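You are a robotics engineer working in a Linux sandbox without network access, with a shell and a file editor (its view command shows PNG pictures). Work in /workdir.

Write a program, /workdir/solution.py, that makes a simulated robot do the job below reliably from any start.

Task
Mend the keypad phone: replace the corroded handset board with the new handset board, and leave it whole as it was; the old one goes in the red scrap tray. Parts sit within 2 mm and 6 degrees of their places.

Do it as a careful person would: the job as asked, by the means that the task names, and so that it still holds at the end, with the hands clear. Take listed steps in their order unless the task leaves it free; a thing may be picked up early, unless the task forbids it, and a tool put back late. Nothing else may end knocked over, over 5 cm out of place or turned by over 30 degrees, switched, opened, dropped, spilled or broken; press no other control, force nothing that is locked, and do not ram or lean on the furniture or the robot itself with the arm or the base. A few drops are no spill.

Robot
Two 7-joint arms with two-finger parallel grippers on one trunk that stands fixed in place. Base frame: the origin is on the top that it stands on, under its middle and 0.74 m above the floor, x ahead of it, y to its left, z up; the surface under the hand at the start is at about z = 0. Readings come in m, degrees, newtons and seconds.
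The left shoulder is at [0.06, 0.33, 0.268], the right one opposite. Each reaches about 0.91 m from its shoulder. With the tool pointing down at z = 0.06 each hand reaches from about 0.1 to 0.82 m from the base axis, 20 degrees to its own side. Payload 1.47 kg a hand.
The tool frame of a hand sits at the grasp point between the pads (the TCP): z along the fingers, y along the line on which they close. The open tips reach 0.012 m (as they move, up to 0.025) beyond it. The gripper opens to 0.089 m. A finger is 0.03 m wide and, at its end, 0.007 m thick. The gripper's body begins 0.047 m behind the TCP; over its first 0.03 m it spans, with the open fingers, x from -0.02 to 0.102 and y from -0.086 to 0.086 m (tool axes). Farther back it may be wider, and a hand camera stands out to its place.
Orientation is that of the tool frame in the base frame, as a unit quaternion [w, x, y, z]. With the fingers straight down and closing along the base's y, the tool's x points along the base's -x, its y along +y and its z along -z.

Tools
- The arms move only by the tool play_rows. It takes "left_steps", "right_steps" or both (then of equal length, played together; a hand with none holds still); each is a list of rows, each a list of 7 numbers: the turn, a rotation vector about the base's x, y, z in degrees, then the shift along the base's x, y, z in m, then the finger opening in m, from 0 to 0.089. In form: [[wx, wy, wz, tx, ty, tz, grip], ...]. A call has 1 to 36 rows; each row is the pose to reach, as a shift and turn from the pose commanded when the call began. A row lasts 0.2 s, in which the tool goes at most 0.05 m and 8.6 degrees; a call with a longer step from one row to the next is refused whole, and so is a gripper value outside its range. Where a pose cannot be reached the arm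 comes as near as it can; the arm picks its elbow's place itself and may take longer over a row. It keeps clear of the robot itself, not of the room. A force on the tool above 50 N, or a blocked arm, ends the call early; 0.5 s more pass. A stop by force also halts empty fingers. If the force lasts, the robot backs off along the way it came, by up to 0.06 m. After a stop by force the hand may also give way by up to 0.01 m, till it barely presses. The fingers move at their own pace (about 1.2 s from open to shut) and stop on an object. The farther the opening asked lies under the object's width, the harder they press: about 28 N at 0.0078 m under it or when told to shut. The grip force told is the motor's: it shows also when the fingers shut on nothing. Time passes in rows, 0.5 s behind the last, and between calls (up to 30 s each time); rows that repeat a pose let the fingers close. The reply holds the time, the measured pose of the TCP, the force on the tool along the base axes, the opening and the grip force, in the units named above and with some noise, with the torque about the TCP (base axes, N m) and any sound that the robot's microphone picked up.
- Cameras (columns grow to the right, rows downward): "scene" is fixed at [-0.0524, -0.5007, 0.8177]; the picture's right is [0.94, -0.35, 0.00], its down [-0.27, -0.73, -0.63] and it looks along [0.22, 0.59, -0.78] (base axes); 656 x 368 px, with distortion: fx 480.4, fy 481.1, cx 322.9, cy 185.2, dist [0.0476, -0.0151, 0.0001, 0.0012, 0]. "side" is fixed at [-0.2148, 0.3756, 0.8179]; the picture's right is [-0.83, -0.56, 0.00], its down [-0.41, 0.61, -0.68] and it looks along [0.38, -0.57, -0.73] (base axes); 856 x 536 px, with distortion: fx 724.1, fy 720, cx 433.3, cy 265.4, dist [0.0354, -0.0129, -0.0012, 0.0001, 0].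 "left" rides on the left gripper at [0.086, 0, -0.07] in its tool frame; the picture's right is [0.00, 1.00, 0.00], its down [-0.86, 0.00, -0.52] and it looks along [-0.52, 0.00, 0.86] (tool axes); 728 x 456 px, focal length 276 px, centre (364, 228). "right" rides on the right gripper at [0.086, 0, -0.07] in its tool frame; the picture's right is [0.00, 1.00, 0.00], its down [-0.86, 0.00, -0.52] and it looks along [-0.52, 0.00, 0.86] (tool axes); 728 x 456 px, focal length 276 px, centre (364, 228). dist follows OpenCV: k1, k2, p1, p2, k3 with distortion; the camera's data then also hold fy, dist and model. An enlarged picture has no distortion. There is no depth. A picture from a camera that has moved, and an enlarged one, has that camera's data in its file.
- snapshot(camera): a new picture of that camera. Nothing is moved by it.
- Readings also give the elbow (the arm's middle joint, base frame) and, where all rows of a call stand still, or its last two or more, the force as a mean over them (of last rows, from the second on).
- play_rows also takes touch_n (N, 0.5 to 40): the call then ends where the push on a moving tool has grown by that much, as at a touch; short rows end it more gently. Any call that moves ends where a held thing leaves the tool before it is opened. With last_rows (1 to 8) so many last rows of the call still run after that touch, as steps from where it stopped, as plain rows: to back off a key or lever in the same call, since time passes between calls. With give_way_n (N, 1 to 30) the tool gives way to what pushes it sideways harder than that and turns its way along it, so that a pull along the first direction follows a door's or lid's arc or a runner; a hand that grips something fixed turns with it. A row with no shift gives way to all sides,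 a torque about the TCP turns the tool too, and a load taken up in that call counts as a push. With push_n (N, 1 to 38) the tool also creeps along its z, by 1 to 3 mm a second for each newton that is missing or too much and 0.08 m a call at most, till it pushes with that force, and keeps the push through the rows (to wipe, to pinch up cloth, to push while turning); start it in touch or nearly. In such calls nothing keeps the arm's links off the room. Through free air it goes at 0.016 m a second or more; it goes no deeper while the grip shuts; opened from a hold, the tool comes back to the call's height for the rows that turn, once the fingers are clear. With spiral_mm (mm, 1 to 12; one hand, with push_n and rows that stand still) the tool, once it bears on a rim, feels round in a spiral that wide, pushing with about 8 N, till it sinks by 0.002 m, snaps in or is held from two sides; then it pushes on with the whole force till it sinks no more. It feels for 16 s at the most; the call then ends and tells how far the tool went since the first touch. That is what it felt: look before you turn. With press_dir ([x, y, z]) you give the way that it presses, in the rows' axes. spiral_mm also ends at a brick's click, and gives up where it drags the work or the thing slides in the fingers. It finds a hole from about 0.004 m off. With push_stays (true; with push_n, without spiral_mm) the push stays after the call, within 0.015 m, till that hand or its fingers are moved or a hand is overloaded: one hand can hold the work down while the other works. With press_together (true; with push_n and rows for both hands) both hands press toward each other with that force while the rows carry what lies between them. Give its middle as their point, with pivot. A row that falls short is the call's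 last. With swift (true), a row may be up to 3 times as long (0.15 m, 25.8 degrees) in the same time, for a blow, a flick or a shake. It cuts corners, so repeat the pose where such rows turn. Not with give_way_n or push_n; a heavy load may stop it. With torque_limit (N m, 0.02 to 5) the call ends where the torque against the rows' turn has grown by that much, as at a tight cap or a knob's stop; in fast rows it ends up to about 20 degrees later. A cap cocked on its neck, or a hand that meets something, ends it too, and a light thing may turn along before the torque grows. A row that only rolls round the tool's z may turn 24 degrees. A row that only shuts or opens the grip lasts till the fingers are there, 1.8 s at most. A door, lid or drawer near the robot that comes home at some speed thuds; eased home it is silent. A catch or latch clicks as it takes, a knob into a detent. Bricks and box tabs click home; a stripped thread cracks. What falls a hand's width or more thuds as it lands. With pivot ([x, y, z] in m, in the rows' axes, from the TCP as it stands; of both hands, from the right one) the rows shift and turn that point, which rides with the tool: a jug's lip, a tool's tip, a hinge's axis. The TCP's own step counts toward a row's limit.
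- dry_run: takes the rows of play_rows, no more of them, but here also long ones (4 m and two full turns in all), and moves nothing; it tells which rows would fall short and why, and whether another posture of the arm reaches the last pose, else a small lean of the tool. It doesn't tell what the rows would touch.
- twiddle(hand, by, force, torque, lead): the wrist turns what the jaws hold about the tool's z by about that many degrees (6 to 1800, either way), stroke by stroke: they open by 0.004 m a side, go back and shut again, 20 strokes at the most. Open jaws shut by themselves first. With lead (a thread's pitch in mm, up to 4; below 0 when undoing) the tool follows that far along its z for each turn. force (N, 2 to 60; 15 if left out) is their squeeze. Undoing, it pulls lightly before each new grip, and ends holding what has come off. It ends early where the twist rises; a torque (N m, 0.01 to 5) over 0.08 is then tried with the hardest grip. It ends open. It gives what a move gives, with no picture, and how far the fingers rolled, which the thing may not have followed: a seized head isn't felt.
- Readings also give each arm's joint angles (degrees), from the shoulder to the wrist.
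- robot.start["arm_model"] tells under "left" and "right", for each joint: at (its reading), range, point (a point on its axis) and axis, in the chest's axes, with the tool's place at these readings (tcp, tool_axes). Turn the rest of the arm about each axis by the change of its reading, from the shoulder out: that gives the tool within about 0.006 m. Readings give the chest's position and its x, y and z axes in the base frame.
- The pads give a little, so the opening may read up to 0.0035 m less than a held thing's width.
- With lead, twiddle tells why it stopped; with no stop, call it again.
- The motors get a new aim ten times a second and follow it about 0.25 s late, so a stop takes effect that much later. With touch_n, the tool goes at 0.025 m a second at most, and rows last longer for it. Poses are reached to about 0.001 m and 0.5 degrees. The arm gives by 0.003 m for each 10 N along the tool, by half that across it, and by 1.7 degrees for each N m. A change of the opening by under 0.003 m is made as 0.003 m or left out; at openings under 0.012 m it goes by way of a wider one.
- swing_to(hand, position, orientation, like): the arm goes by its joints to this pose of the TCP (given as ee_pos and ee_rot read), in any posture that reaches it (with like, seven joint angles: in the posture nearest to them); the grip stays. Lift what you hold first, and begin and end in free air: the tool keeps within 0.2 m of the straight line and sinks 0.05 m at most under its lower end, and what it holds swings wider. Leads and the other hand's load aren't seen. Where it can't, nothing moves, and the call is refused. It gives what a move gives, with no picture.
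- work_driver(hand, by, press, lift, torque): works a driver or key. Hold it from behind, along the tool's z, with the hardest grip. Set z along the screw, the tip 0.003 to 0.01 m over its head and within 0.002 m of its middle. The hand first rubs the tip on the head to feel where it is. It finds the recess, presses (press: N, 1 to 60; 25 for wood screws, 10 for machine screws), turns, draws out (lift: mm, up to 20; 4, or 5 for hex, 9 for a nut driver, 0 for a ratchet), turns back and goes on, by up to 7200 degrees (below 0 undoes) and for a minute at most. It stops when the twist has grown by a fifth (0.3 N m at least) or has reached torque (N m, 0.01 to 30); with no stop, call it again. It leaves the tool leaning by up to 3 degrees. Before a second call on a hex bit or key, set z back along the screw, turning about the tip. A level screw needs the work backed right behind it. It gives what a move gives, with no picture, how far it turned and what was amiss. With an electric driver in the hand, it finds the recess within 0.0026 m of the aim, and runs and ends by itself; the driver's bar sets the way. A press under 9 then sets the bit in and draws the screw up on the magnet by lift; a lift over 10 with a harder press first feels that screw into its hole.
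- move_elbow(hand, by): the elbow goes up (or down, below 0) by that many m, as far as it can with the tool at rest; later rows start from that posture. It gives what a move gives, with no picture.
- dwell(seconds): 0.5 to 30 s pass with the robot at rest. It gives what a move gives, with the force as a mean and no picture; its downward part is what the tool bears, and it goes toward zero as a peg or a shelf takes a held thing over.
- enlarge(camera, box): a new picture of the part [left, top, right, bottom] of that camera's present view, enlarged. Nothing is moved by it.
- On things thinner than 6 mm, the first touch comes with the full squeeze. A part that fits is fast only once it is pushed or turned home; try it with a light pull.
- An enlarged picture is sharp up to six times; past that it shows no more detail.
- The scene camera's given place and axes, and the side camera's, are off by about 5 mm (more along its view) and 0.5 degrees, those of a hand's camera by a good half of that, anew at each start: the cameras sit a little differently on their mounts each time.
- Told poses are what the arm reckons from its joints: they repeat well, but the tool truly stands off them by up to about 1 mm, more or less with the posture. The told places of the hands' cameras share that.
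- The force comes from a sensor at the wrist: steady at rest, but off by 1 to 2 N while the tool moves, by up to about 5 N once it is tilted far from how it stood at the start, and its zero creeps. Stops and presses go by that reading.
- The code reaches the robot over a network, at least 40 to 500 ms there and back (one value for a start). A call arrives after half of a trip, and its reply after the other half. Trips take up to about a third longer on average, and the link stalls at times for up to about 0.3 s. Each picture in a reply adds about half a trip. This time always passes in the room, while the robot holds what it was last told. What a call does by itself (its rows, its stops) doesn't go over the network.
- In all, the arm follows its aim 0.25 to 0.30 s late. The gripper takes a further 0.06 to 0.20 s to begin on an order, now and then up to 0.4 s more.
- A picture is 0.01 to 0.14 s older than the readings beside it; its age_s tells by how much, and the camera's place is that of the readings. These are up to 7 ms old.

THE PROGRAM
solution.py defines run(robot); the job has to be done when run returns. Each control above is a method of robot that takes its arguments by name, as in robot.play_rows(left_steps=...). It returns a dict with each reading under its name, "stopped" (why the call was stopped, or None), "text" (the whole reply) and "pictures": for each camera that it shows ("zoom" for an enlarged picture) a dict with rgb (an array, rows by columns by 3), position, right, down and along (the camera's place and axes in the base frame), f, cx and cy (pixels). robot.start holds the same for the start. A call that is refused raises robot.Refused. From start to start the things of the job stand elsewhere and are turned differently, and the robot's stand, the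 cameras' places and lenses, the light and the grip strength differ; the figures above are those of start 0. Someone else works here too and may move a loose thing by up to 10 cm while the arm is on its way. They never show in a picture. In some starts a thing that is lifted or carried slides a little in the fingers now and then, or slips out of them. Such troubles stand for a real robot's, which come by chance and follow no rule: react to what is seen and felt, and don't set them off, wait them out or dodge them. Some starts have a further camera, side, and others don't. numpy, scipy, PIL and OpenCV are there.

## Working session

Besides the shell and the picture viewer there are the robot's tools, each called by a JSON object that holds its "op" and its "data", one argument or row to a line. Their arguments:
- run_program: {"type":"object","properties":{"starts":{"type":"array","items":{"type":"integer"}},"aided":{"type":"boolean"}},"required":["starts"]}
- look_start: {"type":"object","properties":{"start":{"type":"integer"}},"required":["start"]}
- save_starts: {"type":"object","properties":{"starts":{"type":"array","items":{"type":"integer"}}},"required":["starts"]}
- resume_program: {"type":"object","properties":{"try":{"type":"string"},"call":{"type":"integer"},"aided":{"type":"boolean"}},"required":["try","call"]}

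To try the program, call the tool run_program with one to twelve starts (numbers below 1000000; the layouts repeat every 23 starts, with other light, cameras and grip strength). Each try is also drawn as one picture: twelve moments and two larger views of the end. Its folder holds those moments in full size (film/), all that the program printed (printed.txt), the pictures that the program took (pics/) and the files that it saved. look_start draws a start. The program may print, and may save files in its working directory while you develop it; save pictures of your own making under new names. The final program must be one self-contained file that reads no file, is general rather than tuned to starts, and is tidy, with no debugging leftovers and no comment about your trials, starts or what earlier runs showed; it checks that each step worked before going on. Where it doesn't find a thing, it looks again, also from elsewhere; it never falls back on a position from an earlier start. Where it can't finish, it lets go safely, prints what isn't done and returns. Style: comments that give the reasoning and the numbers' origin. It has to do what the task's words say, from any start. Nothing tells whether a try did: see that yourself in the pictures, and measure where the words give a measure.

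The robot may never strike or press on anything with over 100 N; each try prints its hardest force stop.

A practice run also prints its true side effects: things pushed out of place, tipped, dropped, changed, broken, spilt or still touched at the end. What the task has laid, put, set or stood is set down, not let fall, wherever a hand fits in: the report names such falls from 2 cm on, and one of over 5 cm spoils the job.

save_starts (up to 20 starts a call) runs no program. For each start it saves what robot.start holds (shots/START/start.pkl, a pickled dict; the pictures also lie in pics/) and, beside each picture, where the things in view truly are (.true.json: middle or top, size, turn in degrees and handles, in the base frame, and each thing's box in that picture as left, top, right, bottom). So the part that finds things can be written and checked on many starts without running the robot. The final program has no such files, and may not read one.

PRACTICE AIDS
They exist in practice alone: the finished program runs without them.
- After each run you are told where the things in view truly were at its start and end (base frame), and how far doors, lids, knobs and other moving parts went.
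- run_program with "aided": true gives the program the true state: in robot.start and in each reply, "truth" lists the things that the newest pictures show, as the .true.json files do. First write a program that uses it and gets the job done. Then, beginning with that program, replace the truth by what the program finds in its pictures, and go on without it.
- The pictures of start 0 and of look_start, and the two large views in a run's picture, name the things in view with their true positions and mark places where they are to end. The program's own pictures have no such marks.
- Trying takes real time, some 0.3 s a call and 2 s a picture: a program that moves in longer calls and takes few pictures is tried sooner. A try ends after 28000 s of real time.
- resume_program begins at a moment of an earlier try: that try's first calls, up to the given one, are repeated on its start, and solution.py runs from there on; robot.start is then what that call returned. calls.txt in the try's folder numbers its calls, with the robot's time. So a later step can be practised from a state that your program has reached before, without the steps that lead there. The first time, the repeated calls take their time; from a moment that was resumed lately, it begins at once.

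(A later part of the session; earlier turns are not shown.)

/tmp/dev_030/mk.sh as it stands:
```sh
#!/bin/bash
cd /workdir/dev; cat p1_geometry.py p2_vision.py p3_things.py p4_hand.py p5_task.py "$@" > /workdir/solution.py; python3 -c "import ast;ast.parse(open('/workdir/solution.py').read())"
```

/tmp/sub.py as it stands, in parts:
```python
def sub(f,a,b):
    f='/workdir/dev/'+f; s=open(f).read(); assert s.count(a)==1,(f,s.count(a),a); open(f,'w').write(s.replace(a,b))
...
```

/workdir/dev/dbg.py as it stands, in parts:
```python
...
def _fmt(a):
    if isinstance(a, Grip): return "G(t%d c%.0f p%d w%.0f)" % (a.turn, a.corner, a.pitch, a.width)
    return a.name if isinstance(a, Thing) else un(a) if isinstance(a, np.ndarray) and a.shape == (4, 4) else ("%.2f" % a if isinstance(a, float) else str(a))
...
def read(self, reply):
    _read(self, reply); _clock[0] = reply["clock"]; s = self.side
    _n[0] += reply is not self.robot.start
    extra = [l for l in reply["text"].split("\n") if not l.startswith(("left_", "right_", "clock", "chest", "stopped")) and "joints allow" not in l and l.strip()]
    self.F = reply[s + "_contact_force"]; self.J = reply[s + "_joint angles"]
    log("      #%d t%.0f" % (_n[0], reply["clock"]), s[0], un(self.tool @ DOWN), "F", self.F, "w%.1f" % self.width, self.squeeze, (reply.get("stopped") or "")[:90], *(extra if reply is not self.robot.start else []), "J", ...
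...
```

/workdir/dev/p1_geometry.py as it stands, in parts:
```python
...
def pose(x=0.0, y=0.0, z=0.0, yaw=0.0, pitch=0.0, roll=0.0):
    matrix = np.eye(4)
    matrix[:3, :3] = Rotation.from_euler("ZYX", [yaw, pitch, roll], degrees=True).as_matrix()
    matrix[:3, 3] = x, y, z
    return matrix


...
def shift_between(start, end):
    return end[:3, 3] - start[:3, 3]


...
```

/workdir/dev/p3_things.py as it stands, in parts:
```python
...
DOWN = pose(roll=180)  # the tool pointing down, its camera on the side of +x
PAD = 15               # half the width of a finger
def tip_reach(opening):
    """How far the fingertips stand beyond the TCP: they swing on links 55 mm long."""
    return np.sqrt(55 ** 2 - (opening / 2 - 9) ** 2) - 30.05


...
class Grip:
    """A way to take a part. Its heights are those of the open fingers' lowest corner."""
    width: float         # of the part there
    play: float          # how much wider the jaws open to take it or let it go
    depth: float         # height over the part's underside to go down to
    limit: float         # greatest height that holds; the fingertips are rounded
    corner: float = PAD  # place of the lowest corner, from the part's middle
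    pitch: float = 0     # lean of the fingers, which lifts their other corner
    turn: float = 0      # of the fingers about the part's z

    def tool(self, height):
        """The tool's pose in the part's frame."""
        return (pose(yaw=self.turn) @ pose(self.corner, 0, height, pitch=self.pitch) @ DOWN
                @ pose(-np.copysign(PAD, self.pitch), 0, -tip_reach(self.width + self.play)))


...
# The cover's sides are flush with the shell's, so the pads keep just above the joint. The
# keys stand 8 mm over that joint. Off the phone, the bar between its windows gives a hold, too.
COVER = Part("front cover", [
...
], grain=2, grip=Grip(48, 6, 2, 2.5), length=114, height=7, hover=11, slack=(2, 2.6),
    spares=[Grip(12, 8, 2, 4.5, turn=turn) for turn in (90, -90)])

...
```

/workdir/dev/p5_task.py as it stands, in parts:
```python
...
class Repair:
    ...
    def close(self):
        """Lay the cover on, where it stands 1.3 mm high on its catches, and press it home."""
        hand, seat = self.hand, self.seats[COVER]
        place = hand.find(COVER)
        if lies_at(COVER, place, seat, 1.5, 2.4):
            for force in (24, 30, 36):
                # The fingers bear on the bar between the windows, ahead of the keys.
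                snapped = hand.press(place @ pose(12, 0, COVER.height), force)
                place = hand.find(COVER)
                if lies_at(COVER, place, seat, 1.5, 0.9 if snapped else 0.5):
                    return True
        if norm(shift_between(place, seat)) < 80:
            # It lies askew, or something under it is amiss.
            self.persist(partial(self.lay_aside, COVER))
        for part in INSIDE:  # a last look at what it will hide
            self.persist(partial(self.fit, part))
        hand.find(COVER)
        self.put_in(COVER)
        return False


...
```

```bash
cd /workdir; ls runs | tail -8; cat runs/040_start12/printed.txt | head -40; cat dev/cl.sh; grep -n "Trying another" runs/040_start12/log.txt | head -20
```

```text
037_start35
038_start4
039_start4
040_start10
040_start11
040_start12
040_start13
040_start3
RESULT FAIL take off the front cover no grip takes the front cover
#!/bin/bash
# cl.sh run from-pattern lines : compact log
f=/workdir/runs/$1/log.txt; n=$(grep -n -E "$2" $f | sed -n "${4:-1}p" | cut -d: -f1)
tail -n +$n $f | grep -v "> settle\|> release\|> let_go\|> bring_over\|> lower" | awk '/^ *#/ && !/stopped in/ {last=$0; next} /^ *#/ {print; last=""; next} {if (last!="" && ENVIRON["ALL"]) print last; last=""; print}' | sed -e 's/^ *//' -e 's/stopped in row \([0-9]*\) ([a-z ]*): the force on the tool changed.*/T\1/' -e 's/receiver //' -e 's/^look v/v/' -e 's/^misfit/m/' -e 's/Trying another grip: //' -e 's/\([0-9]\.[0-9]\)[0-9]/\1/g' | head -${3:-40} | cut -c1-${W:-120} | paste -sd' ' | sed -e 's/ \(v[0-9]\{3\}\|>\|#\|PRINT\)/\n\1/g'
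83:PRINT Trying another grip: the fingers do not get down round the front cover.
100:PRINT Trying another grip: the fingers do not get down round the front cover.
117:PRINT Trying another grip: the fingers do not get down round the front cover.
133:PRINT Trying another grip: the fingers do not get down round the front cover.
152:PRINT Trying another grip: the fingers do not get down round the front cover.
168:PRINT Trying another grip: the fingers do not get down round the front cover.
186:PRINT Trying another grip: the fingers do not get down round the front cover.
201:PRINT Trying another grip: the fingers do not get down round the front cover.
217:PRINT Trying another grip: the fingers do not get down round the front cover.
233:PRINT Trying another grip: the fingers do not get down round the front cover.
249:PRINT Trying another grip: the fingers do not get down round the front cover.
265:PRINT Trying another grip: the fingers do not get down round the front cover.
```

```bash
cd /workdir; sed -n 62,135p runs/040_start12/log.txt | cut -c1-200; ls runs/040_start12 | head -60
```

```text
    misfit 0.12 0.08
    look v037 cream rest (185.17 185.63 6.29|0.12 0.00 0.01) q 0.97 3
 > find front cover 
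      #38 t66 r (208.20 167.20 78.20|-0.00 0.23 -0.11) F [0.5, 0.1, 0.1] w53.9 0.1  J [65, 21, 9, 116, -4, 43, 76]
    misfit 7.53 0.14
    look v039 front cover None q 0.11 205
      #40 t72 r (198.20 166.90 191.20|0.00 0.11 -0.00) F [0.5, -0.1, -0.1] w16.1 0.0  J [64, 11, 11, 110, -2, 59, 76]
      #42 t79 r (183.30 74.50 189.20|0.00 0.00 0.23) F [0.3, 0.0, -0.1] w16.1 0.0  J [62, -6, 11, 131, 2, 56, 72]
    look v043 front cover (193.54 75.71 4.75|5.88 0.09 -6.35) q 1.0 4
      #44 t82 r (193.90 75.80 66.30|5.96 0.13 -0.22) F [0.5, 0.0, 0.3] w53.9 0.1  J [61, 8, 11, 137, -3, 35, 68]
    misfit 0.31 1.32
    look v045 front cover (193.77 75.80 5.35|5.92 -0.33 -7.29) q 0.87 2
    misfit 169.83 2.31
    misfit 82.28 -17.84
    misfit 1.08 3.26
 > clasp front cover (193.77 75.80 5.35|5.92 -0.33 -7.29) G(t0 c15 p0 w48) 
      #46 t83 r (192.70 79.50 66.10|5.78 -0.56 -7.15) F [0.4, -0.3, 0.1] w53.9 0.1  J [67, 12, 7, 130, -7, 44, 72]
      #47 t86 r (193.30 80.10 37.10|5.87 -0.20 -7.24) F [0.4, -0.1, 0.3] w53.9 0.1  J [67, 16, 6, 130, -8, 40, 73]
   > settle (193.17 79.81 37.01|5.92 -0.33 172.71) 
   > lower (193.32 78.80 29.07|5.92 -0.33 172.71) 
      #48 t88 r (194.10 79.00 33.60|6.33 -0.17 -7.36) F [0.5, -0.4, 1.0] w53.9 0.1 stopped in row 9 (right hand): the force on the tool changed by as much as was asked; the  J [66, 17, 6, 131, -8, 40,
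PRINT Trying another grip: the fingers do not get down round the front cover.
 > release 
      #49 t89 r (194.20 79.20 33.60|6.45 -0.16 -7.36) F [0.4, -0.3, 0.7] w53.9 0.2  J [66, 17, 6, 131, -8, 40, 73]
      #50 t92 r (193.80 79.80 65.90|6.33 -0.17 -7.36) F [0.3, -0.1, 0.1] w53.9 0.1  J [66, 12, 7, 130, -7, 44, 72]
      #51 t94 r (194.00 75.80 66.30|5.73 -0.11 -0.01) F [0.3, -0.1, 0.4] w53.9 0.2  J [64, 8, 8, 137, -2, 35, 68]
    misfit 0.15 0.19
    look v052 front cover (193.62 75.80 5.48|5.90 -0.30 -7.22) q 0.87 2
    misfit 0.15 0.19
    misfit 1.07 3.21
 > clasp front cover (193.62 75.80 5.48|5.90 -0.30 -7.22) G(t90 c15 p0 w12) 
      #53 t98 r (193.00 80.10 65.70|95.93 7.39 -0.02) F [0.4, -0.3, 0.2] w19.9 0.1  J [56, 13, 18, 130, -10, 45, -16]
      #54 t100 r (192.90 79.50 40.10|95.81 7.25 -0.53) F [0.5, -0.3, 0.5] w19.9 0.1  J [56, 16, 17, 131, -12, 41, -14]
   > settle (192.98 80.15 40.14|95.86 7.22 179.70) 
      #55 t102 r (193.40 80.30 40.30|95.99 7.08 -0.36) F [0.6, -0.1, 0.2] w19.9 0.0  J [56, 16, 17, 131, -12, 41, -14]
      #56 t104 r (193.00 80.40 40.10|96.07 7.17 -0.43) F [0.5, -0.1, 0.0] w19.9 0.1  J [56, 16, 17, 131, -12, 41, -14]
   > lower (193.13 79.16 32.21|95.86 7.22 179.70) 
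      #57 t106 r (192.90 80.20 37.10|95.58 7.25 -0.38) F [0.4, 0.2, 1.0] w19.9 0.0 stopped in row 8 (right hand): the force on the tool changed by as much as was asked; the  J [56, 17, 17, 131, -12, 4
PRINT Trying another grip: the fingers do not get down round the front cover.
 > release 
      #58 t107 r (192.80 80.20 37.10|95.57 7.25 -0.54) F [0.4, 0.3, 1.1] w19.9 0.3  J [56, 17, 17, 131, -12, 40, -13]
      #59 t110 r (192.80 79.80 65.80|95.66 7.08 -0.38) F [0.5, -0.2, 0.0] w19.9 0.0  J [56, 13, 18, 130, -10, 45, -15]
      #60 t114 r (193.30 75.40 66.60|5.96 0.01 -0.11) F [0.6, -0.1, 0.3] w53.9 0.1  J [61, 8, 11, 137, -3, 35, 68]
    misfit 0.22 0.06
    look v061 front cover (193.83 75.78 5.50|5.90 -0.34 -7.25) q 0.87 2
    misfit 0.08 0.17
    misfit 1.08 3.25
 > clasp front cover (193.83 75.78 5.50|5.90 -0.34 -7.25) G(t-90 c15 p0 w12) 
      #62 t119 r (193.40 80.80 66.20|-83.76 -7.00 0.27) F [0.4, -0.4, 0.0] w19.9 0.0  J [70, 12, 3, 130, -5, 44, 161]
      #63 t121 r (193.20 79.50 39.10|-84.43 -7.34 0.62) F [0.5, -0.2, 0.2] w19.9 0.2  J [71, 16, 3, 131, -6, 40, 162]
   > settle (193.18 80.15 40.16|-84.14 -7.25 -179.66) 
      #64 t123 r (193.50 79.40 40.70|-84.01 -7.00 0.28) F [0.8, -0.1, 0.1] w19.9 0.1  J [70, 15, 3, 131, -6, 40, 162]
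      #65 t125 r (193.40 80.10 39.80|-84.18 -7.24 0.36) F [0.4, 0.3, 0.3] w19.9 0.0  J [70, 16, 3, 131, -6, 40, 162]
   > lower (193.33 79.15 32.22|-84.14 -7.25 -179.66) 
      #66 t127 r (193.30 80.00 37.10|-84.18 -7.24 0.36) F [0.5, -0.4, 0.7] w19.9 0.0 stopped in row 8 (right hand): the force on the tool changed by as much as was asked; the  J [70, 16, 3, 131, -6, 4
PRINT Trying another grip: the fingers do not get down round the front cover.
 > release 
      #67 t128 r (193.30 80.00 37.10|-84.18 -7.24 0.36) F [0.6, -0.5, 0.7] w19.9 0.0  J [70, 16, 3, 131, -6, 40, 162]
      #68 t131 r (193.10 80.10 65.90|-84.18 -7.24 0.36) F [0.5, -0.1, -0.1] w19.9 0.1  J [70, 12, 3, 130, -6, 44, 162]
      #69 t135 r (193.50 76.00 66.40|5.85 -0.22 -0.13) F [0.4, -0.2, 0.3] w53.9 0.0  J [58, 8, 13, 137, -4, 35, 69]
    misfit 0.21 -0.05
    look v070 front cover (193.64 75.79 5.44|5.92 -0.34 -7.26) q 0.87 2
    misfit 0.13 0.12
    misfit 1.08 3.26
 > clasp front cover (193.64 75.79 5.44|5.92 -0.34 -7.26) G(t0 c0 p12 w48) 
      #71 t137 r (183.60 79.10 65.80|4.24 11.54 -7.18) F [0.6, -0.2, 0.3] w53.9 0.0  J [56, 15, 14, 126, 5, 50, 62]
      #72 t139 r (182.70 78.60 40.00|4.53 11.93 -7.49) F [0.6, -0.2, 0.0] w53.9 0.0  J [56, 19, 14, 127, 4, 47, 62]
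   > settle (182.97 79.10 39.91|4.38 11.56 172.59) 
      #73 t141 r (183.20 79.00 40.10|4.48 11.44 -7.16) F [0.6, -0.2, 0.3] w53.9 0.0  J [56, 18, 14, 127, 4, 47, 62]
   > lower (183.12 78.10 31.97|4.38 11.56 172.59) 
      #74 t143 r (182.80 78.90 36.20|4.42 11.92 -7.50) F [0.5, -0.5, 0.7] w53.9 0.1 stopped in row 9 (right hand): the force on the tool changed by as much as was asked; the  J [56, 19, 14, 127, 4, 47
PRINT Trying another grip: the fingers do not get down round the front cover.
 > release 
      #75 t145 r (182.80 79.00 36.20|4.42 11.92 -7.50) F [0.5, -0.5, 0.6] w53.9 0.1  J [56, 19, 14, 127, 4, 47, 62]
calls.txt
drop01_cover.jpg
film
film.png
log.txt
pics
printed.txt
solution.py
v009.jpg
v009.pkl
v011.jpg
v011.pkl
v013.jpg
v013.pkl
v015.jpg
v015.pkl
v017.jpg
v017.pkl
v019.jpg
v019.pkl
v021.jpg
v021.pkl
v025.jpg
v025.pkl
v029.jpg
v029.pkl
v032.jpg
v032.pkl
v037.jpg
v037.pkl
v039.jpg
v039.pkl
v041.jpg
v041.pkl
v043.jpg
v043.pkl
v045.jpg
v045.pkl
v052.jpg
v052.pkl
v061.jpg
v061.pkl
v070.jpg
v070.pkl
v078.jpg
v078.pkl
v089.jpg
v089.pkl
v096.jpg
v096.pkl
v106.jpg
v106.pkl
v113.jpg
v113.pkl
v120.jpg
v120.pkl
v128.jpg
v128.pkl
v136.jpg
v136.pkl
```

View /workdir/runs/040_start12/v045.jpg

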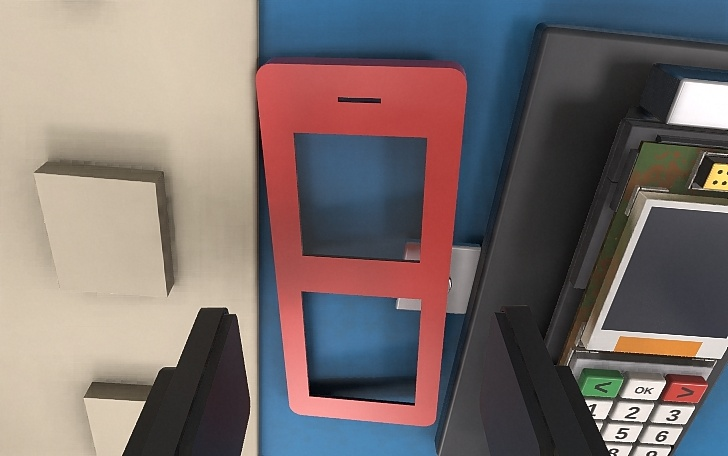

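```bash
cd /workdir; for s in 10 11 13 3; do echo == $s; grep -A12 "> clasp.*t-\?90 c15" runs/040_start$s/log.txt | grep "clasp\|lower\|stopped in\|PRINT" | cut -c1-120; done; grep -h "clasp\|lower\|stopped in" runs/040_start12/log.txt | cut -c1-100 | tail -36
```

```text
== 10
 > clasp front cover (200.97 92.12 5.44|3.14 -0.36 7.08) G(t90 c15 p0 w12) 
   > lower (200.98 88.79 32.17|93.19 -7.08 179.63) 
      #89 t200 r (201.20 87.90 37.30|93.36 -7.04 -0.45) F [0.4, -0.2, 0.7] w19.9 0.0 stopped in row 7 (right hand): the 
PRINT Trying another grip: the fingers do not get down round the front cover.
 > clasp front cover (200.89 92.26 5.25|3.16 -0.36 7.01) G(t-90 c15 p0 w12) 
   > lower (200.90 88.97 31.99|-86.80 7.01 -179.63) 
      #96 t219 r (200.70 88.30 37.30|-86.65 7.05 0.29) F [-0.2, 0.1, 0.3] w19.9 0.1 stopped in row 7 (right hand): the f
PRINT Trying another grip: the fingers do not get down round the front cover.
== 11
 > clasp front cover (197.73 29.67 21.46|-1.53 -0.06 -36.88) G(t-90 c15 p0 w12) 
   > lower (198.14 45.83 43.01|-91.57 -36.88 -179.93) 
      #48 t93 r (198.70 48.50 46.40|-91.73 -36.87 0.32) F [-0.5, -0.2, 0.3] w20.2 0.0 stopped in row 8 (right hand): the
PRINT Trying another grip: the fingers do not get down round the front cover.
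== 13
== 3
 > clasp front cover (193.77 75.80 5.35|5.92 -0.33 -7.29) G(t0 c15 p0 w48) 
   > lower (193.32 78.80 29.07|5.92 -0.33 172.71) 
      #48 t88 r (194.10 79.00 33.60|6.33 -0.17 -7.36) F [0.5, -0.4, 1.0] w53.9 0.1 stopped in row 9 
 > clasp front cover (193.62 75.80 5.48|5.90 -0.30 -7.22) G(t90 c15 p0 w12) 
   > lower (193.13 79.16 32.21|95.86 7.22 179.70) 
      #57 t106 r (192.90 80.20 37.10|95.58 7.25 -0.38) F [0.4, 0.2, 1.0] w19.9 0.0 stopped in row 8 
 > clasp front cover (193.83 75.78 5.50|5.90 -0.34 -7.25) G(t-90 c15 p0 w12) 
   > lower (193.33 79.15 32.22|-84.14 -7.25 -179.66) 
      #66 t127 r (193.30 80.00 37.10|-84.18 -7.24 0.36) F [0.5, -0.4, 0.7] w19.9 0.0 stopped in row 
 > clasp front cover (193.64 75.79 5.44|5.92 -0.34 -7.26) G(t0 c0 p12 w48) 
   > lower (183.12 78.10 31.97|4.38 11.56 172.59) 
      #74 t143 r (182.80 78.90 36.20|4.42 11.92 -7.50) F [0.5, -0.5, 0.7] w53.9 0.1 stopped in row 9
 > clasp front cover (194.07 75.60 5.33|5.91 -0.34 -7.20) G(t0 c0 p-12 w48) 
   > lower (203.58 79.96 31.98|7.44 -12.24 172.63) 
      #85 t163 r (203.50 80.40 35.90|7.36 -12.21 -7.26) F [0.4, -0.6, 0.9] w53.9 0.0 stopped in row 
 > clasp front cover (193.79 75.48 5.42|5.93 -0.34 -7.33) G(t0 c0 p-30 w48) 
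   > lower (195.13 79.30 33.90|10.15 -30.07 171.52) 
      #92 t175 r (194.70 79.70 38.10|10.21 -30.16 -8.71) F [0.8, -0.2, 0.3] w53.9 0.1 stopped in row
 > clasp front cover (193.88 75.69 5.38|5.91 -0.33 -7.23) G(t0 c40 p12 w48) 
   > lower (223.05 82.10 32.15|4.38 11.57 172.62) 
      #102 t193 r (223.00 83.00 35.90|4.34 11.44 -7.41) F [0.1, -0.3, 0.6] w53.9 0.1 stopped in row 
 > clasp front cover (193.65 75.61 5.65|5.91 -0.32 -7.27) G(t0 c40 p-12 w48) 
   > lower (242.85 84.11 32.52|7.45 -12.22 172.56) 
      #109 t205 r (242.30 84.30 36.00|7.28 -12.57 -7.28) F [0.2, -0.4, 0.6] w53.9 0.1 stopped in row
 > clasp front cover (193.61 75.69 5.78|5.91 -0.35 -7.30) G(t0 c40 p-30 w48) 
   > lower (234.64 83.60 34.50|10.13 -30.08 171.56) 
      #116 t218 r (234.70 84.80 38.10|10.26 -30.06 -8.48) F [0.5, -0.1, 0.2] w53.9 0.0 stopped in ro
 > clasp front cover (193.89 75.68 5.65|5.93 -0.31 -7.23) G(t0 c-40 p12 w48) 
   > lower (143.71 73.86 31.97|4.40 11.59 172.62) 
      #124 t232 r (143.30 74.00 34.90|4.43 11.57 -7.51) F [0.3, -1.5, 0.3] w53.6 0.0 stopped in row 
 > clasp front cover (193.80 75.74 5.48|5.92 -0.34 -7.25) G(t0 c-40 p-12 w48) 
   > lower (163.62 76.01 31.89|7.46 -12.24 172.58) 
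      #132 t246 r (163.30 76.50 35.00|7.73 -12.19 -7.42) F [0.5, -0.2, 0.4] w53.9 0.1 stopped in row
 > clasp front cover (193.79 75.66 5.46|5.91 -0.30 -7.22) G(t0 c-40 p-30 w48) 
   > lower (155.48 75.32 33.73|10.08 -30.04 171.65) 
      #139 t259 r (155.10 75.90 37.50|10.08 -30.21 -8.21) F [0.1, -0.1, 0.1] w53.9 0.1 stopped in ro
```

```bash
cd /workdir; ls runs | wc -l; grep -h "slipped" runs/0[0-2]*/printed.txt runs/03[01]*/printed.txt | sort | uniq -c; grep -l "cover slipped" runs/*/printed.txt; ls -d runs/02[0-9]* runs/03[01]* | wc -l
```

```text
116
      4 Trying again: the front cover slipped out of the fingers.
      4 Trying again: the keypad slipped out of the fingers.
      1 Trying again: the new board slipped out of the fingers.
      7 Trying again: the receiver capsule slipped out of the fingers.
runs/028_start14/printed.txt
runs/030_start32/printed.txt
runs/030_start39/printed.txt
75
```

```bash
cd /workdir; for r in 028_start14 030_start32 030_start39; do echo == $r; cat runs/$r/printed.txt; grep -A14 "cover slipped" runs/$r/log.txt | grep "look\|PRINT" | cut -c1-110; done
```

```text
== 028_start14
Trying again: the front cover slipped out of the fingers.
Trying again: the front cover slipped out of the fingers.
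Trying again: the new board slipped out of the fingers.
PRINT Trying again: the front cover slipped out of the fingers.
    look v034 cream rest (185.17 184.18 8.77|-0.48 -1.61 0.72) q 1.0 2
    look v036 front cover None q 0.2 205
PRINT Trying again: the front cover slipped out of the fingers.
    look v058 cream rest (185.19 185.35 6.07|-0.00 0.18 0.15) q 1.0 2
    look v060 front cover None q 0.35 205
== 030_start32
Trying again: the front cover slipped out of the fingers.
Trying again: the receiver capsule does not go into its seat.
PRINT Trying again: the front cover slipped out of the fingers.
    look v033 cream rest (185.10 184.58 5.88|0.01 0.12 -0.11) q 1.0 2
    look v035 front cover None q 0.28 205
== 030_start39
Trying again: the front cover slipped out of the fingers.
PRINT Trying again: the front cover slipped out of the fingers.
    look v281 front cover (190.22 -0.01 27.32|0.22 -0.14 -0.30) q 0.91 4
    look v283 front cover (190.33 0.01 26.92|0.21 -0.21 0.06) q 0.85 2
```

```bash
cd /workdir; for r in 028_start14 030_start32; do echo == $r; grep "clasp front\|cover slipped" -B1 runs/$r/log.txt | cut -c1-110; done; for r in 040_start10 040_start11 040_start13 040_start3; do echo == $r; grep "clasp front\|DROP\|RESULT" runs/$r/log.txt | cut -c1-110; done
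```

```text
== 028_start14
    misfit 0.03 0.14
 > clasp front cover (190.35 -0.02 25.94|0.01 0.00 0.00) G(t0 c15 p0 w48) 
--
      #30 t62 r (213.20 207.90 66.00|-0.12 0.23 -0.23) F [-0.2, 0.0, 0.0] w40.3 0.3 stopped in row 11 (right h
PRINT Trying again: the front cover slipped out of the fingers.
--
    misfit 1.15 4.26
 > clasp front cover (204.51 130.59 11.58|-0.43 -1.45 7.49) G(t0 c15 p0 w48) 
--
      #54 t112 r (219.10 236.40 64.70|-0.11 -0.23 -0.69) F [-0.1, 0.2, -0.4] w39.1 0.0 stopped in row 8 (right
PRINT Trying again: the front cover slipped out of the fingers.
--
    misfit 0.02 0.08
 > clasp front cover (212.72 201.65 6.71|-0.29 0.00 0.00) G(t0 c15 p0 w48) 
--
    misfit 0.04 0.16
 > clasp front cover (217.30 238.49 6.93|-0.27 0.00 0.00) G(t0 c15 p0 w48) 
== 030_start32
    misfit 0.01 0.06
 > clasp front cover (190.33 -0.06 26.28|0.06 0.00 0.00) G(t0 c15 p0 w48) 
--
      #29 t55 r (217.40 237.60 66.40|0.00 0.00 0.11) F [0.2, 0.3, 0.2] w39.1 0.0 stopped in row 13 (right hand
PRINT Trying again: the front cover slipped out of the fingers.
--
    misfit 1.34 3.58
 > clasp front cover (208.07 171.24 10.69|0.44 -0.02 -8.73) G(t0 c15 p0 w48) 
--
    misfit 0.02 0.12
 > clasp front cover (217.09 237.46 6.86|-0.39 0.00 0.00) G(t0 c15 p0 w48) 
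== 040_start10
 > clasp front cover (189.92 0.73 26.19|0.16 0.00 0.00) G(t0 c15 p0 w48) 
DROP front cover (201.02 95.75 65.98|0.41 -0.04 179.99)
 > clasp front cover (198.89 86.15 6.14|2.36 0.00 0.00) G(t0 c15 p0 w48) 
DROP front cover (200.73 108.26 66.90|2.49 0.01 -179.99)
 > clasp front cover (200.75 91.94 5.46|3.14 -0.36 7.03) G(t0 c15 p0 w48) 
 > clasp front cover (200.97 92.12 5.44|3.14 -0.36 7.08) G(t90 c15 p0 w12) 
 > clasp front cover (200.89 92.26 5.25|3.16 -0.36 7.01) G(t-90 c15 p0 w12) 
 > clasp front cover (200.93 91.89 5.53|3.14 -0.37 6.98) G(t0 c0 p12 w48) 
 > clasp front cover (200.86 91.87 5.66|3.13 -0.36 7.05) G(t0 c0 p-12 w48) 
RESULT ok take off the front cover
== 040_start11
 > clasp front cover (190.13 0.51 26.21|-0.08 0.00 0.00) G(t0 c15 p0 w48) 
DROP front cover (195.52 48.35 66.21|-0.46 0.09 -179.96)
 > clasp front cover (197.73 29.67 21.46|-1.53 -0.06 -36.88) G(t-90 c15 p0 w12) 
PRINT RESULT FAIL take off the front cover no grip takes the front cover
== 040_start13
 > clasp front cover (190.40 -0.10 25.79|-0.08 0.00 0.00) G(t0 c15 p0 w48) 
DROP front cover (196.35 47.87 66.40|0.12 0.02 -179.99)
 > clasp front cover (182.90 11.34 29.06|6.03 -0.29 -11.89) G(t0 c15 p0 w48) 
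DROP front cover (193.18 79.88 66.38|5.85 0.52 179.82)
 > clasp front cover (186.65 65.18 6.71|8.93 1.15 -8.16) G(t0 c15 p0 w48) 
RESULT ok take off the front cover
== 040_start3
 > clasp front cover (189.97 -0.03 25.69|-0.05 0.00 0.00) G(t0 c15 p0 w48) 
DROP front cover (198.24 71.17 65.67|-0.30 -0.26 179.84)
 > clasp front cover (194.72 60.40 6.43|2.36 0.16 -10.20) G(t0 c15 p0 w48) 
DROP front cover (208.99 171.54 66.18|2.25 -0.23 179.78)
 > clasp front cover (208.27 160.86 10.11|-0.58 -0.23 -8.56) G(t0 c15 p0 w48) 
RESULT ok take off the front cover
```

```bash
cd /workdir; cat > /tmp/e1.py <<'EOF'
exec(open('/tmp/sub.py').read())
sub('p3_things.py','''    turn: float = 0      # of the fingers about the part's z
''','''    turn: float = 0      # of the fingers about the part's z
    aside: float = 0     # of the middle between the fingers, along the line on which they close
''')
sub('p3_things.py','''        return (pose(yaw=self.turn) @ pose(self.corner, 0, height, pitch=self.pitch) @ DOWN
                @ pose(-np.copysign(PAD, self.pitch), 0, -tip_reach(self.width + self.play)))''',
'''        corner = pose(yaw=self.turn) @ pose(self.corner, self.aside, height, pitch=self.pitch)
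        reach = tip_reach(self.width + self.play)
        return corner @ DOWN @ pose(-np.copysign(PAD, self.pitch), 0, -reach)''')
sub('p3_things.py','''keys stand 8 mm over that joint. Off the phone, the bar between its windows gives a hold, too.''',
'''keys stand 8 mm over that joint. Where it has fallen with no room beside it, it is taken by a
# rail, with one finger in the keypad's window.''')
sub('p3_things.py','''    spares=[Grip(12, 8, 2, 4.5, turn=turn) for turn in (90, -90)])''',
'''    spares=[grip for way in (1, -1) for grip in (
        Grip(7, 8, 2, 4, corner=-12, aside=20.5 * way),
        Grip(9, 8, 2, 4, corner=12, pitch=12, turn=90 * way, aside=52.5 * way))])''')
sub('p5_task.py','''        if norm(shift_between(place, seat)) < 80:
            # It lies askew, or something under it is amiss.
''','''        if norm(shift_between(place, seat)) < 130:
            # It lies askew or has fallen short of the rest, or something under it is amiss.
''')
sub('dbg.py','"G(t%d c%.0f p%d w%.0f)" % (a.turn, a.corner, a.pitch, a.width)','"G(t%d c%.0f p%d w%.0f a%.0f)" % (a.turn, a.corner, a.pitch, a.width, a.aside)')
EOF
python3 /tmp/e1.py; dev/mk.sh dbg.py drop.py
```

```text
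(no output)
```

{"op": "run_program", "data": {
  "starts": [11,12,10,14,15]
}}

```text
start 11: the program ran to its end; ended at 171 s after 90 calls; force stops 0; side effects: none; picture: runs/041_start11/film.png
truly, at the start (base frame, m): new handset board middle [0.079, -0.15, 0.015], turned -94.0 degrees; keypad middle [0.163, 0.0, 0.031], turned -90.0 degrees; small display middle [0.211, 0.0, 0.029], turned -90.0 degrees; front cover middle [0.19, 0.0, 0.029], turned -90.0 degrees; scrap top [0.248, -0.181, 0.006], turned -88.0 degrees; leaflet middle [0.474, 0.015, 0.133], turned -83.0 degrees; red scrap tray middle [0.248, -0.181, 0.015], turned -88.0 degrees; clamp jaw middle [0.18, -0.451, 0.015], turned -90.0 degrees; thumb nut middle [0.247, -0.56, 0.014], turned -90.0 degrees; cream cover rest middle [0.185, 0.185, 0.008], turned -90.0 degrees; grey clamp rest middle [0.185, -0.515, 0.008], turned -90.0 degrees; leaflet middle [0.469, -0.74, 0.133], turned -90.0 degrees
truly, at the end (base frame, m): new handset board middle [0.079, -0.15, 0.015], turned -94.0 degrees; keypad middle [0.163, 0.0, 0.031], turned -90.0 degrees; small display middle [0.211, 0.0, 0.029], turned -90.0 degrees; receiver capsule middle [0.239, 0.0, 0.029], turned -90.0 degrees; front cover middle [0.217, 0.238, 0.01], turned -90.0 degrees; corroded handset board middle [0.19, 0.0, 0.027], turned -90.0 degrees; scrap top [0.248, -0.181, 0.006], turned -88.0 degrees; cream cover rest middle [0.185, 0.185, 0.008], turned -90.0 degrees; mended orange phone middle [0.15, 0.465, 0.008], turned -90.0 degrees; leaflet middle [0.474, 0.015, 0.133], turned -83.0 degrees; brown return box inner wall middle [0.15, 0.577, 0.002], turned to -0.0 degrees (shut 90.0, open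 0.0); leaflet middle [0.469, 0.8, 0.133], turned -90.0 degrees; red scrap tray middle [0.248, -0.181, 0.015], turned -88.0 degrees
truly, parts that move: brown return box inner wall turns from 90 (shut) to 0 (open) degrees: -0 at the start, -0 to -0 on the way, -0 at the end

start 12: the program ran to its end; ended at 276 s after 141 calls; force stops 0; side effects: none; picture: runs/041_start12/film.png
truly, at the start (base frame, m): new handset board middle [0.092, -0.117, 0.015], turned -102.0 degrees; keypad middle [0.163, 0.0, 0.031], turned -90.0 degrees; small display middle [0.211, 0.0, 0.029], turned -90.0 degrees; front cover middle [0.19, 0.0, 0.029], turned -90.0 degrees; scrap top [0.245, -0.2, 0.006], turned -79.0 degrees; leaflet middle [0.463, -0.102, 0.133], turned -85.0 degrees; red scrap tray middle [0.245, -0.2, 0.015], turned -79.0 degrees; washer middle [0.247, -0.447, 0.015], turned -90.0 degrees; washer middle [0.247, -0.492, 0.015], turned -90.0 degrees; cream cover rest middle [0.185, 0.185, 0.008], turned -90.0 degrees; clamp jaw middle [0.18, -0.451, 0.015], turned -90.0 degrees; thumb nut middle [0.247, -0.56, 0.014], turned -90.0 degrees; grey clamp rest middle [0.185, -0.515, 0.008], turned -90.0 degrees; clamp jaw middle [0.12, -0.451, 0.015], turned -90.0 degrees; cleaned circuit board middle [0.185, -0.545, 0.015], turned -90.0 degrees; purple board rest middle [0.084, -0.155, 0.008], turned -102.0 degrees
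truly, at the end (base frame, m): new handset board middle [0.092, -0.117, 0.015], turned -102.0 degrees; keypad middle [0.163, 0.0, 0.031], turned -90.0 degrees; small display middle [0.211, 0.0, 0.029], turned -90.0 degrees; front cover middle [0.217, 0.238, 0.01], turned -90.0 degrees; corroded handset board middle [0.19, 0.0, 0.027], turned -90.0 degrees; scrap top [0.245, -0.2, 0.006], turned -79.0 degrees; cream cover rest middle [0.185, 0.185, 0.008], turned -90.0 degrees; mended orange phone middle [0.15, 0.465, 0.008], turned -90.0 degrees; brown return box inner wall middle [0.15, 0.577, 0.002], turned to -0.0 degrees (shut 90.0, open 0.0); leaflet middle [0.469, 0.8, 0.133], turned -90.0 degrees; leaflet middle [0.463, -0.102, 0.133], turned -85.0 degrees; purple board rest middle [0.084, -0.155, 0.008], turned -102.0 degrees; red scrap tray middle [0.245, -0.2, 0.015], turned -79.0 degrees
truly, parts that move: brown return box inner wall turns from 90 (shut) to 0 (open) degrees: -0 at the start, -0 to -0 on the way, -0 at the end; brown return box wall top turns from 90 (shut) to 0 (open) degrees: -0 at the start, -0 to -0 on the way, -0 at the end; brown return box front wall turns from 90 (shut) to 0 (open) degrees: -0 at the start, -0 to -0 on the way, -0 at the end

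start 10: the program ran to its end; ended at 223 s after 102 calls; force stops 0; side effects: none; picture: runs/041_start10/film.png
truly, at the start (base frame, m): new handset board middle [0.052, -0.146, 0.015], turned -92.0 degrees; keypad middle [0.163, 0.0, 0.031], turned -90.0 degrees; small display middle [0.211, 0.0, 0.029], turned -90.0 degrees; front cover middle [0.19, 0.0, 0.029], turned -90.0 degrees; scrap top [0.268, -0.143, 0.006], turned -102.0 degrees; leaflet middle [0.459, -0.096, 0.133], turned -95.0 degrees; red scrap tray middle [0.268, -0.143, 0.015], turned -102.0 degrees; cream cover rest middle [0.185, 0.185, 0.008], turned -90.0 degrees; washer middle [0.247, -0.447, 0.015], turned -90.0 degrees; clamp jaw middle [0.18, -0.451, 0.015], turned -90.0 degrees
truly, at the end (base frame, m): new handset board middle [0.052, -0.146, 0.015], turned -92.0 degrees; keypad middle [0.163, 0.0, 0.031], turned -90.0 degrees; small display middle [0.211, 0.0, 0.029], turned -90.0 degrees; receiver capsule middle [0.239, 0.0, 0.029], turned -90.0 degrees; front cover middle [0.217, 0.238, 0.01], turned -90.0 degrees; corroded handset board middle [0.19, 0.0, 0.027], turned -90.0 degrees; scrap top [0.268, -0.143, 0.006], turned -102.0 degrees; cream cover rest middle [0.185, 0.185, 0.008], turned -90.0 degrees; mended orange phone middle [0.15, 0.465, 0.008], turned -90.0 degrees; brown return box inner wall middle [0.15, 0.577, 0.002], turned to -0.0 degrees (shut 90.0, open 0.0); brown return box right front ear middle [0.271, 0.631, 0.002], turned to -0.0 degrees (shut 90.0, open 0.0); brown return box wall top middle [0.15, 0.605, 0.002], turned to -0.0 degrees (shut 90.0, open 0.0); red scrap tray middle [0.268, -0.143, 0.015], turned -102.0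 degrees; brown return box front wall middle [0.15, 0.632, 0.002], turned to -0.0 degrees (shut 90.0, open 0.0); leaflet middle [0.459, -0.096, 0.133], turned -95.0 degrees; leaflet middle [0.469, 0.8, 0.133], turned -90.0 degrees
truly, parts that move: brown return box right front ear turns from 90 (shut) to 0 (open) degrees: -0 at the start, -0 to -0 on the way, -0 at the end; brown return box inner wall turns from 90 (shut) to 0 (open) degrees: -0 at the start, -0 to -0 on the way, -0 at the end; brown return box wall top turns from 90 (shut) to 0 (open) degrees: -0 at the start, -0 to -0 on the way, -0 at the end; brown return box front wall turns from 90 (shut) to 0 (open) degrees: -0 at the start, -0 to -0 on the way, -0 at the end; brown return box right side turns from 90 (shut) to 0 (open) degrees: 0 at the start, 0 to 0 on the way, 0 at the end

start 14: the program ran to its end; ended at 207 s after 98 calls; force stops 0; side effects: none; picture: runs/041_start14/film.png
truly, at the start (base frame, m): new handset board middle [0.116, -0.129, 0.015], turned -89.0 degrees; keypad middle [0.163, 0.0, 0.031], turned -90.0 degrees; small display middle [0.211, 0.0, 0.029], turned -90.0 degrees; front cover middle [0.19, 0.0, 0.029], turned -90.0 degrees; scrap top [0.31, -0.042, 0.006], turned -86.0 degrees; leaflet middle [0.483, 0.1, 0.133], turned -92.0 degrees; red scrap tray middle [0.31, -0.042, 0.015], turned -86.0 degrees; cream cover rest middle [0.185, 0.185, 0.008], turned -90.0 degrees; purple board rest middle [0.117, -0.167, 0.008], turned -89.0 degrees; washer middle [0.247, -0.447, 0.015], turned -90.0 degrees
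truly, at the end (base frame, m): new handset board middle [0.116, -0.129, 0.015], turned -89.0 degrees; keypad middle [0.163, 0.0, 0.031], turned -90.0 degrees; small display middle [0.211, 0.0, 0.029], turned -90.0 degrees; receiver capsule middle [0.239, 0.0, 0.029], turned -90.0 degrees; front cover middle [0.217, 0.239, 0.01], turned -90.0 degrees; corroded handset board middle [0.19, 0.0, 0.027], turned -90.0 degrees; scrap top [0.31, -0.042, 0.006], turned -86.0 degrees; cream cover rest middle [0.185, 0.185, 0.008], turned -90.0 degrees; mended orange phone middle [0.15, 0.465, 0.008], turned -90.0 degrees; leaflet middle [0.483, 0.1, 0.133], turned -92.0 degrees; red scrap tray middle [0.31, -0.042, 0.015], turned -86.0 degrees; brown return box inner wall middle [0.15, 0.577, 0.002], turned to -0.0 degrees (shut 90.0, open 0.0); brown return box right front ear middle [0.271, 0.631, 0.002], turned to -0.0 degrees (shut 90.0, open 0.0); brown return box front wall middle [0.15, 0.633, 0.002], turned to -0.0 degrees (shut 90.0, open 0.0); leaflet middle [0.469, 0.8, 0.133], turned -90.0 degrees; brown return box right side middle [0.271, 0.731, 0.002], turned to 0.0 degrees (shut 90.0, open 0.0)
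truly, parts that move: brown return box right front ear turns from 90 (shut) to 0 (open) degrees: -0 at the start, -0 to -0 on the way, -0 at the end; brown return box inner wall turns from 90 (shut) to 0 (open) degrees: -0 at the start, -0 to -0 on the way, -0 at the end; brown return box front wall turns from 90 (shut) to 0 (open) degrees: -0 at the start, -0 to -0 on the way, -0 at the end; brown return box right side turns from 90 (shut) to 0 (open) degrees: 0 at the start, 0 to 0 on the way, 0 at the end; brown return box wall top turns from 90 (shut) to 0 (open) degrees: -0 at the start, -0 to -0 on the way, -0 at the end

start 15: the program ran to its end; ended at 159 s after 86 calls; force stops 0; side effects: none; picture: runs/041_start15/film.png
truly, at the start (base frame, m): new handset board middle [0.08, -0.133, 0.015], turned -95.0 degrees; keypad middle [0.163, 0.0, 0.031], turned -90.0 degrees; small display middle [0.211, 0.0, 0.029], turned -90.0 degrees; front cover middle [0.19, 0.0, 0.029], turned -90.0 degrees; scrap top [0.266, -0.225, 0.006], turned -97.0 degrees; leaflet middle [0.489, 0.012, 0.133], turned -96.0 degrees; cream cover rest middle [0.185, 0.185, 0.008], turned -90.0 degrees; leaflet middle [0.469, -0.74, 0.133], turned -90.0 degrees; clamp jaw middle [0.18, -0.451, 0.015], turned -90.0 degrees; red scrap tray middle [0.266, -0.225, 0.015], turned -97.0 degrees; grey clamp rest middle [0.185, -0.515, 0.008], turned -90.0 degrees
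truly, at the end (base frame, m): new handset board middle [0.08, -0.133, 0.015], turned -95.0 degrees; keypad middle [0.163, 0.0, 0.03], turned -90.0 degrees; small display middle [0.211, 0.0, 0.029], turned -90.0 degrees; receiver capsule middle [0.239, 0.0, 0.029], turned -90.0 degrees; front cover middle [0.217, 0.237, 0.01], turned -90.0 degrees; corroded handset board middle [0.19, 0.0, 0.027], turned -90.0 degrees; scrap top [0.266, -0.225, 0.006], turned -97.0 degrees; cream cover rest middle [0.185, 0.185, 0.008], turned -90.0 degrees; mended orange phone middle [0.15, 0.465, 0.008], turned -90.0 degrees; leaflet middle [0.489, 0.012, 0.133], turned -96.0 degrees; brown return box inner wall middle [0.15, 0.577, 0.002], turned to -0.0 degrees (shut 90.0, open 0.0); leaflet middle [0.469, 0.8, 0.133], turned -90.0 degrees; purple board rest middle [0.076, -0.171, 0.008], turned -95.0 degrees
truly, parts that move: brown return box inner wall turns from 90 (shut) to 0 (open) degrees: -0 at the start, -0 to -0 on the way, -0 at the end; brown return box wall top turns from 90 (shut) to 0 (open) degrees: -0 at the start, -0 to -0 on the way, -0 at the end; brown return box front wall turns from 90 (shut) to 0 (open) degrees: -0 at the start, -0 to -0 on the way, -0 at the end
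```

```bash
cd /workdir; for r in 041_start11 041_start12 041_start10 041_start14 041_start15; do echo == $r; grep "clasp front\|DROP\|RESULT\|PRINT" runs/$r/log.txt | cut -c1-110; done
```

```text
== 041_start11
 > clasp front cover (190.06 0.13 25.96|-0.07 0.00 0.00) G(t0 c15 p0 w48 a0) 
DROP front cover (196.33 48.09 65.99|-0.07 -0.16 179.97)
PRINT Trying again: the front cover was let go on purpose.
 > clasp front cover (193.48 29.81 21.11|1.55 1.49 -38.17) G(t0 c-12 p0 w7 a-20) 
DROP front cover (169.93 32.03 65.74|1.36 0.11 -179.71)
PRINT Trying again: the front cover was let go on purpose.
 > clasp front cover (193.98 42.33 16.42|-2.35 -0.28 -27.96) G(t0 c15 p0 w48 a0) 
RESULT ok take off the front cover
== 041_start12
 > clasp front cover (189.80 0.79 26.44|0.07 0.00 0.00) G(t0 c15 p0 w48 a0) 
DROP front cover (198.15 72.36 65.60|0.24 0.04 -179.95)
PRINT Trying again: the front cover was let go on purpose.
 > clasp front cover (197.55 72.05 4.05|4.55 -0.31 -3.56) G(t0 c15 p0 w48 a0) 
PRINT Trying another grip: the fingers do not get down round the front cover.
 > clasp front cover (197.40 71.85 4.17|4.58 -0.29 -3.46) G(t0 c-12 p0 w7 a20) 
PRINT Trying another grip: the fingers do not get down round the front cover.
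 > clasp front cover (197.44 72.11 4.09|4.56 -0.29 -3.43) G(t90 c12 p12 w9 a52) 
DROP front cover (150.46 118.79 65.99|94.47 12.03 179.71)
PRINT Trying again: the front cover was let go on purpose.
 > clasp front cover (194.91 102.01 6.84|-1.67 0.02 9.45) G(t0 c15 p0 w48 a0) 
PRINT Trying another grip: the fingers do not get down round the front cover.
 > clasp front cover (194.99 101.71 6.66|-1.67 0.01 9.52) G(t0 c-12 p0 w7 a20) 
 > clasp front cover (164.32 214.18 7.49|1.12 0.00 0.00) G(t0 c15 p0 w48 a0) 
RESULT ok take off the front cover
== 041_start10
 > clasp front cover (190.10 0.73 26.23|0.15 0.00 0.00) G(t0 c15 p0 w48 a0) 
DROP front cover (200.62 96.11 65.84|0.21 0.01 -179.93)
PRINT Trying again: the front cover was let go on purpose.
 > clasp front cover (199.81 86.90 6.25|0.09 0.00 0.00) G(t0 c15 p0 w48 a0) 
DROP front cover (201.92 108.99 65.66|0.20 -0.02 -179.93)
PRINT Trying again: the front cover was let go on purpose.
 > clasp front cover (200.07 90.99 5.37|0.85 -0.08 7.16) G(t0 c15 p0 w48 a0) 
PRINT Trying another grip: the fingers do not get down round the front cover.
 > clasp front cover (200.43 90.71 5.34|0.86 -0.08 7.15) G(t0 c-12 p0 w7 a20) 
RESULT ok take off the front cover
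== 041_start14
 > clasp front cover (190.20 0.26 25.99|-0.01 0.00 0.00) G(t0 c15 p0 w48 a0) 
DROP front cover (206.36 143.41 66.02|0.03 0.23 179.72)
PRINT Trying again: the front cover was let go on purpose.
 > clasp front cover (200.51 109.67 7.01|0.22 -0.18 12.79) G(t0 c15 p0 w48 a0) 
PRINT Trying another grip: the fingers do not get down round the front cover.
 > clasp front cover (200.50 109.63 6.71|0.20 -0.10 12.55) G(t0 c-12 p0 w7 a20) 
DROP front cover (178.32 173.22 65.61|-0.03 -0.06 179.83)
PRINT Trying again: the front cover was let go on purpose.
 > clasp front cover (201.92 131.43 10.66|-1.15 -0.01 8.31) G(t0 c15 p0 w48 a0) 
RESULT ok take off the front cover
== 041_start15
 > clasp front cover (189.95 -0.57 25.93|0.13 0.00 0.00) G(t0 c15 p0 w48 a0) 
DROP front cover (196.25 46.58 65.82|-0.08 0.07 -179.99)
PRINT Trying again: the front cover was let go on purpose.
 > clasp front cover (192.99 40.47 18.33|7.43 3.54 -31.51) G(t0 c15 p0 w48 a0) 
DROP front cover (196.37 65.73 68.78|7.77 -0.06 179.90)
PRINT Trying again: the front cover was let go on purpose.
 > clasp front cover (188.37 71.15 8.38|14.52 0.00 0.00) G(t0 c15 p0 w48 a0) 
RESULT ok take off the front cover
```

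```bash
cd /workdir; ALL=1 W=130 dev/cl.sh 041_start12 "clasp front cover \(194.99" 40 1
```

```text
> clasp front cover (194.9 101.7 6.6|-1.6 0.0 9.5) G(t0 c-12 p0 w7 a20) 
#103 t206 r (168.3 118.2 37.6|-1.8 -0.0 9.5) F [0.0, -0.5, 1.0] w14.3 0.0 T15 m 0.5 0.2
v104 front cover (194.7 102.1 6.8|-1.7 -0.0 9.5) q 0.8 2 m 0.5 0.2
#107 t212 r (168.3 123.0 66.0|-1.8 -0.0 -0.1) F [0.1, -0.6, 0.0] w6.6 27.8  J [68, 14, 8, 129, -3, 37, 81] m 0.2 0.4
v108 front cover (194.9 101.6 38.1|-1.5 -0.2 -0.5) q 0.8 4 grip (-27.2 20.5 27.9|-0.3 0.1 0.5)
#109 t215 r (189.5 259.1 65.8|-0.2 -0.1 0.6) F [0.2, -0.5, 0.3] w6.6 27.3  J [71, 36, 8, 95, -6, 49, 82] m 0.7 1.1
v110 front cover (217.1 239.1 38.5|-0.1 0.3 0.2) q 0.7 4 grip (-27.5 20.3 27.2|-0.1 -0.4 0.4)
> touch_down (216.9 238.9 6.5|0.1 0.0 0.0) 
#112 t221 r (189.2 259.2 35.6|0.3 -0.3 0.2) F [0.2, -0.1, 1.0] w6.6 27.8 T19
#114 t226 r (189.0 259.8 65.9|0.3 -0.3 0.3) F [0.2, -0.2, 0.2] w14.7 0.1  J [71, 36, 8, 94, -6, 50, 82]
> find cream rest 
#115 t228 r (175.2 185.2 190.1|-0.2 0.2 -0.0) F [0.0, -0.4, 0.6] w14.7 0.1  J [68, 13, 10, 107, -2, 60, 79] m 0.3 0.3
v116 cream rest (184.8 185.8 6.4|0.1 -0.2 0.0) q 1.0 2
> find front cover 
#117 t231 r (217.6 238.7 66.0|0.8 0.0 -0.2) F [0.3, -0.5, 0.4] w53.9 0.1  J [68, 34, 8, 98, -6, 49, 78] m 12.5 11.1
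v118 front cover None q 0.2 205
#121 t242 r (154.2 209.5 190.1|0.3 0.2 -0.3) F [0.4, -0.4, 0.4] w16.1 0.1  J [70, 17, 12, 102, -4, 62, 82]
v122 front cover (164.3 214.2 7.2|1.1 -0.4 0.3) q 1.0 4
#123 t245 r (164.2 213.8 65.4|1.2 -0.1 -0.1) F [0.1, -0.1, 0.0] w53.9 0.1  J [70, 28, 10, 108, -7, 45, 83] m 0.0 0.4
v124 front cover (164.3 214.1 7.4|1.1 -0.3 0.1) q 0.8 2 m 58.6 1.3 m 215.9 -18.8 m 0.0 0.3
> clasp front cover (164.3 214.1 7.4|1.1 0.0 0.0) G(t0 c15 p0 w48 a0) 
#126 t251 r (164.5 214.2 32.0|1.1 -0.1 -0.1) F [0.2, 0.1, 0.3] w53.9 0.0  J [70, 32, 10, 108, -8, 41, 83] m 0.2 0.4
v127 front cover (164.1 214.2 7.5|1.1 -0.2 0.2) q 0.8 2 m 0.2 0.4
#130 t257 r (164.3 213.9 66.3|1.1 -0.1 -0.1) F [0.1, 0.1, 0.1] w47.9 21.9  J [70, 28, 11, 108, -7, 45, 83] m 0.6 0.2
v131 front cover (164.1 214.3 41.5|1.1 -0.1 0.5) q 0.8 4
```

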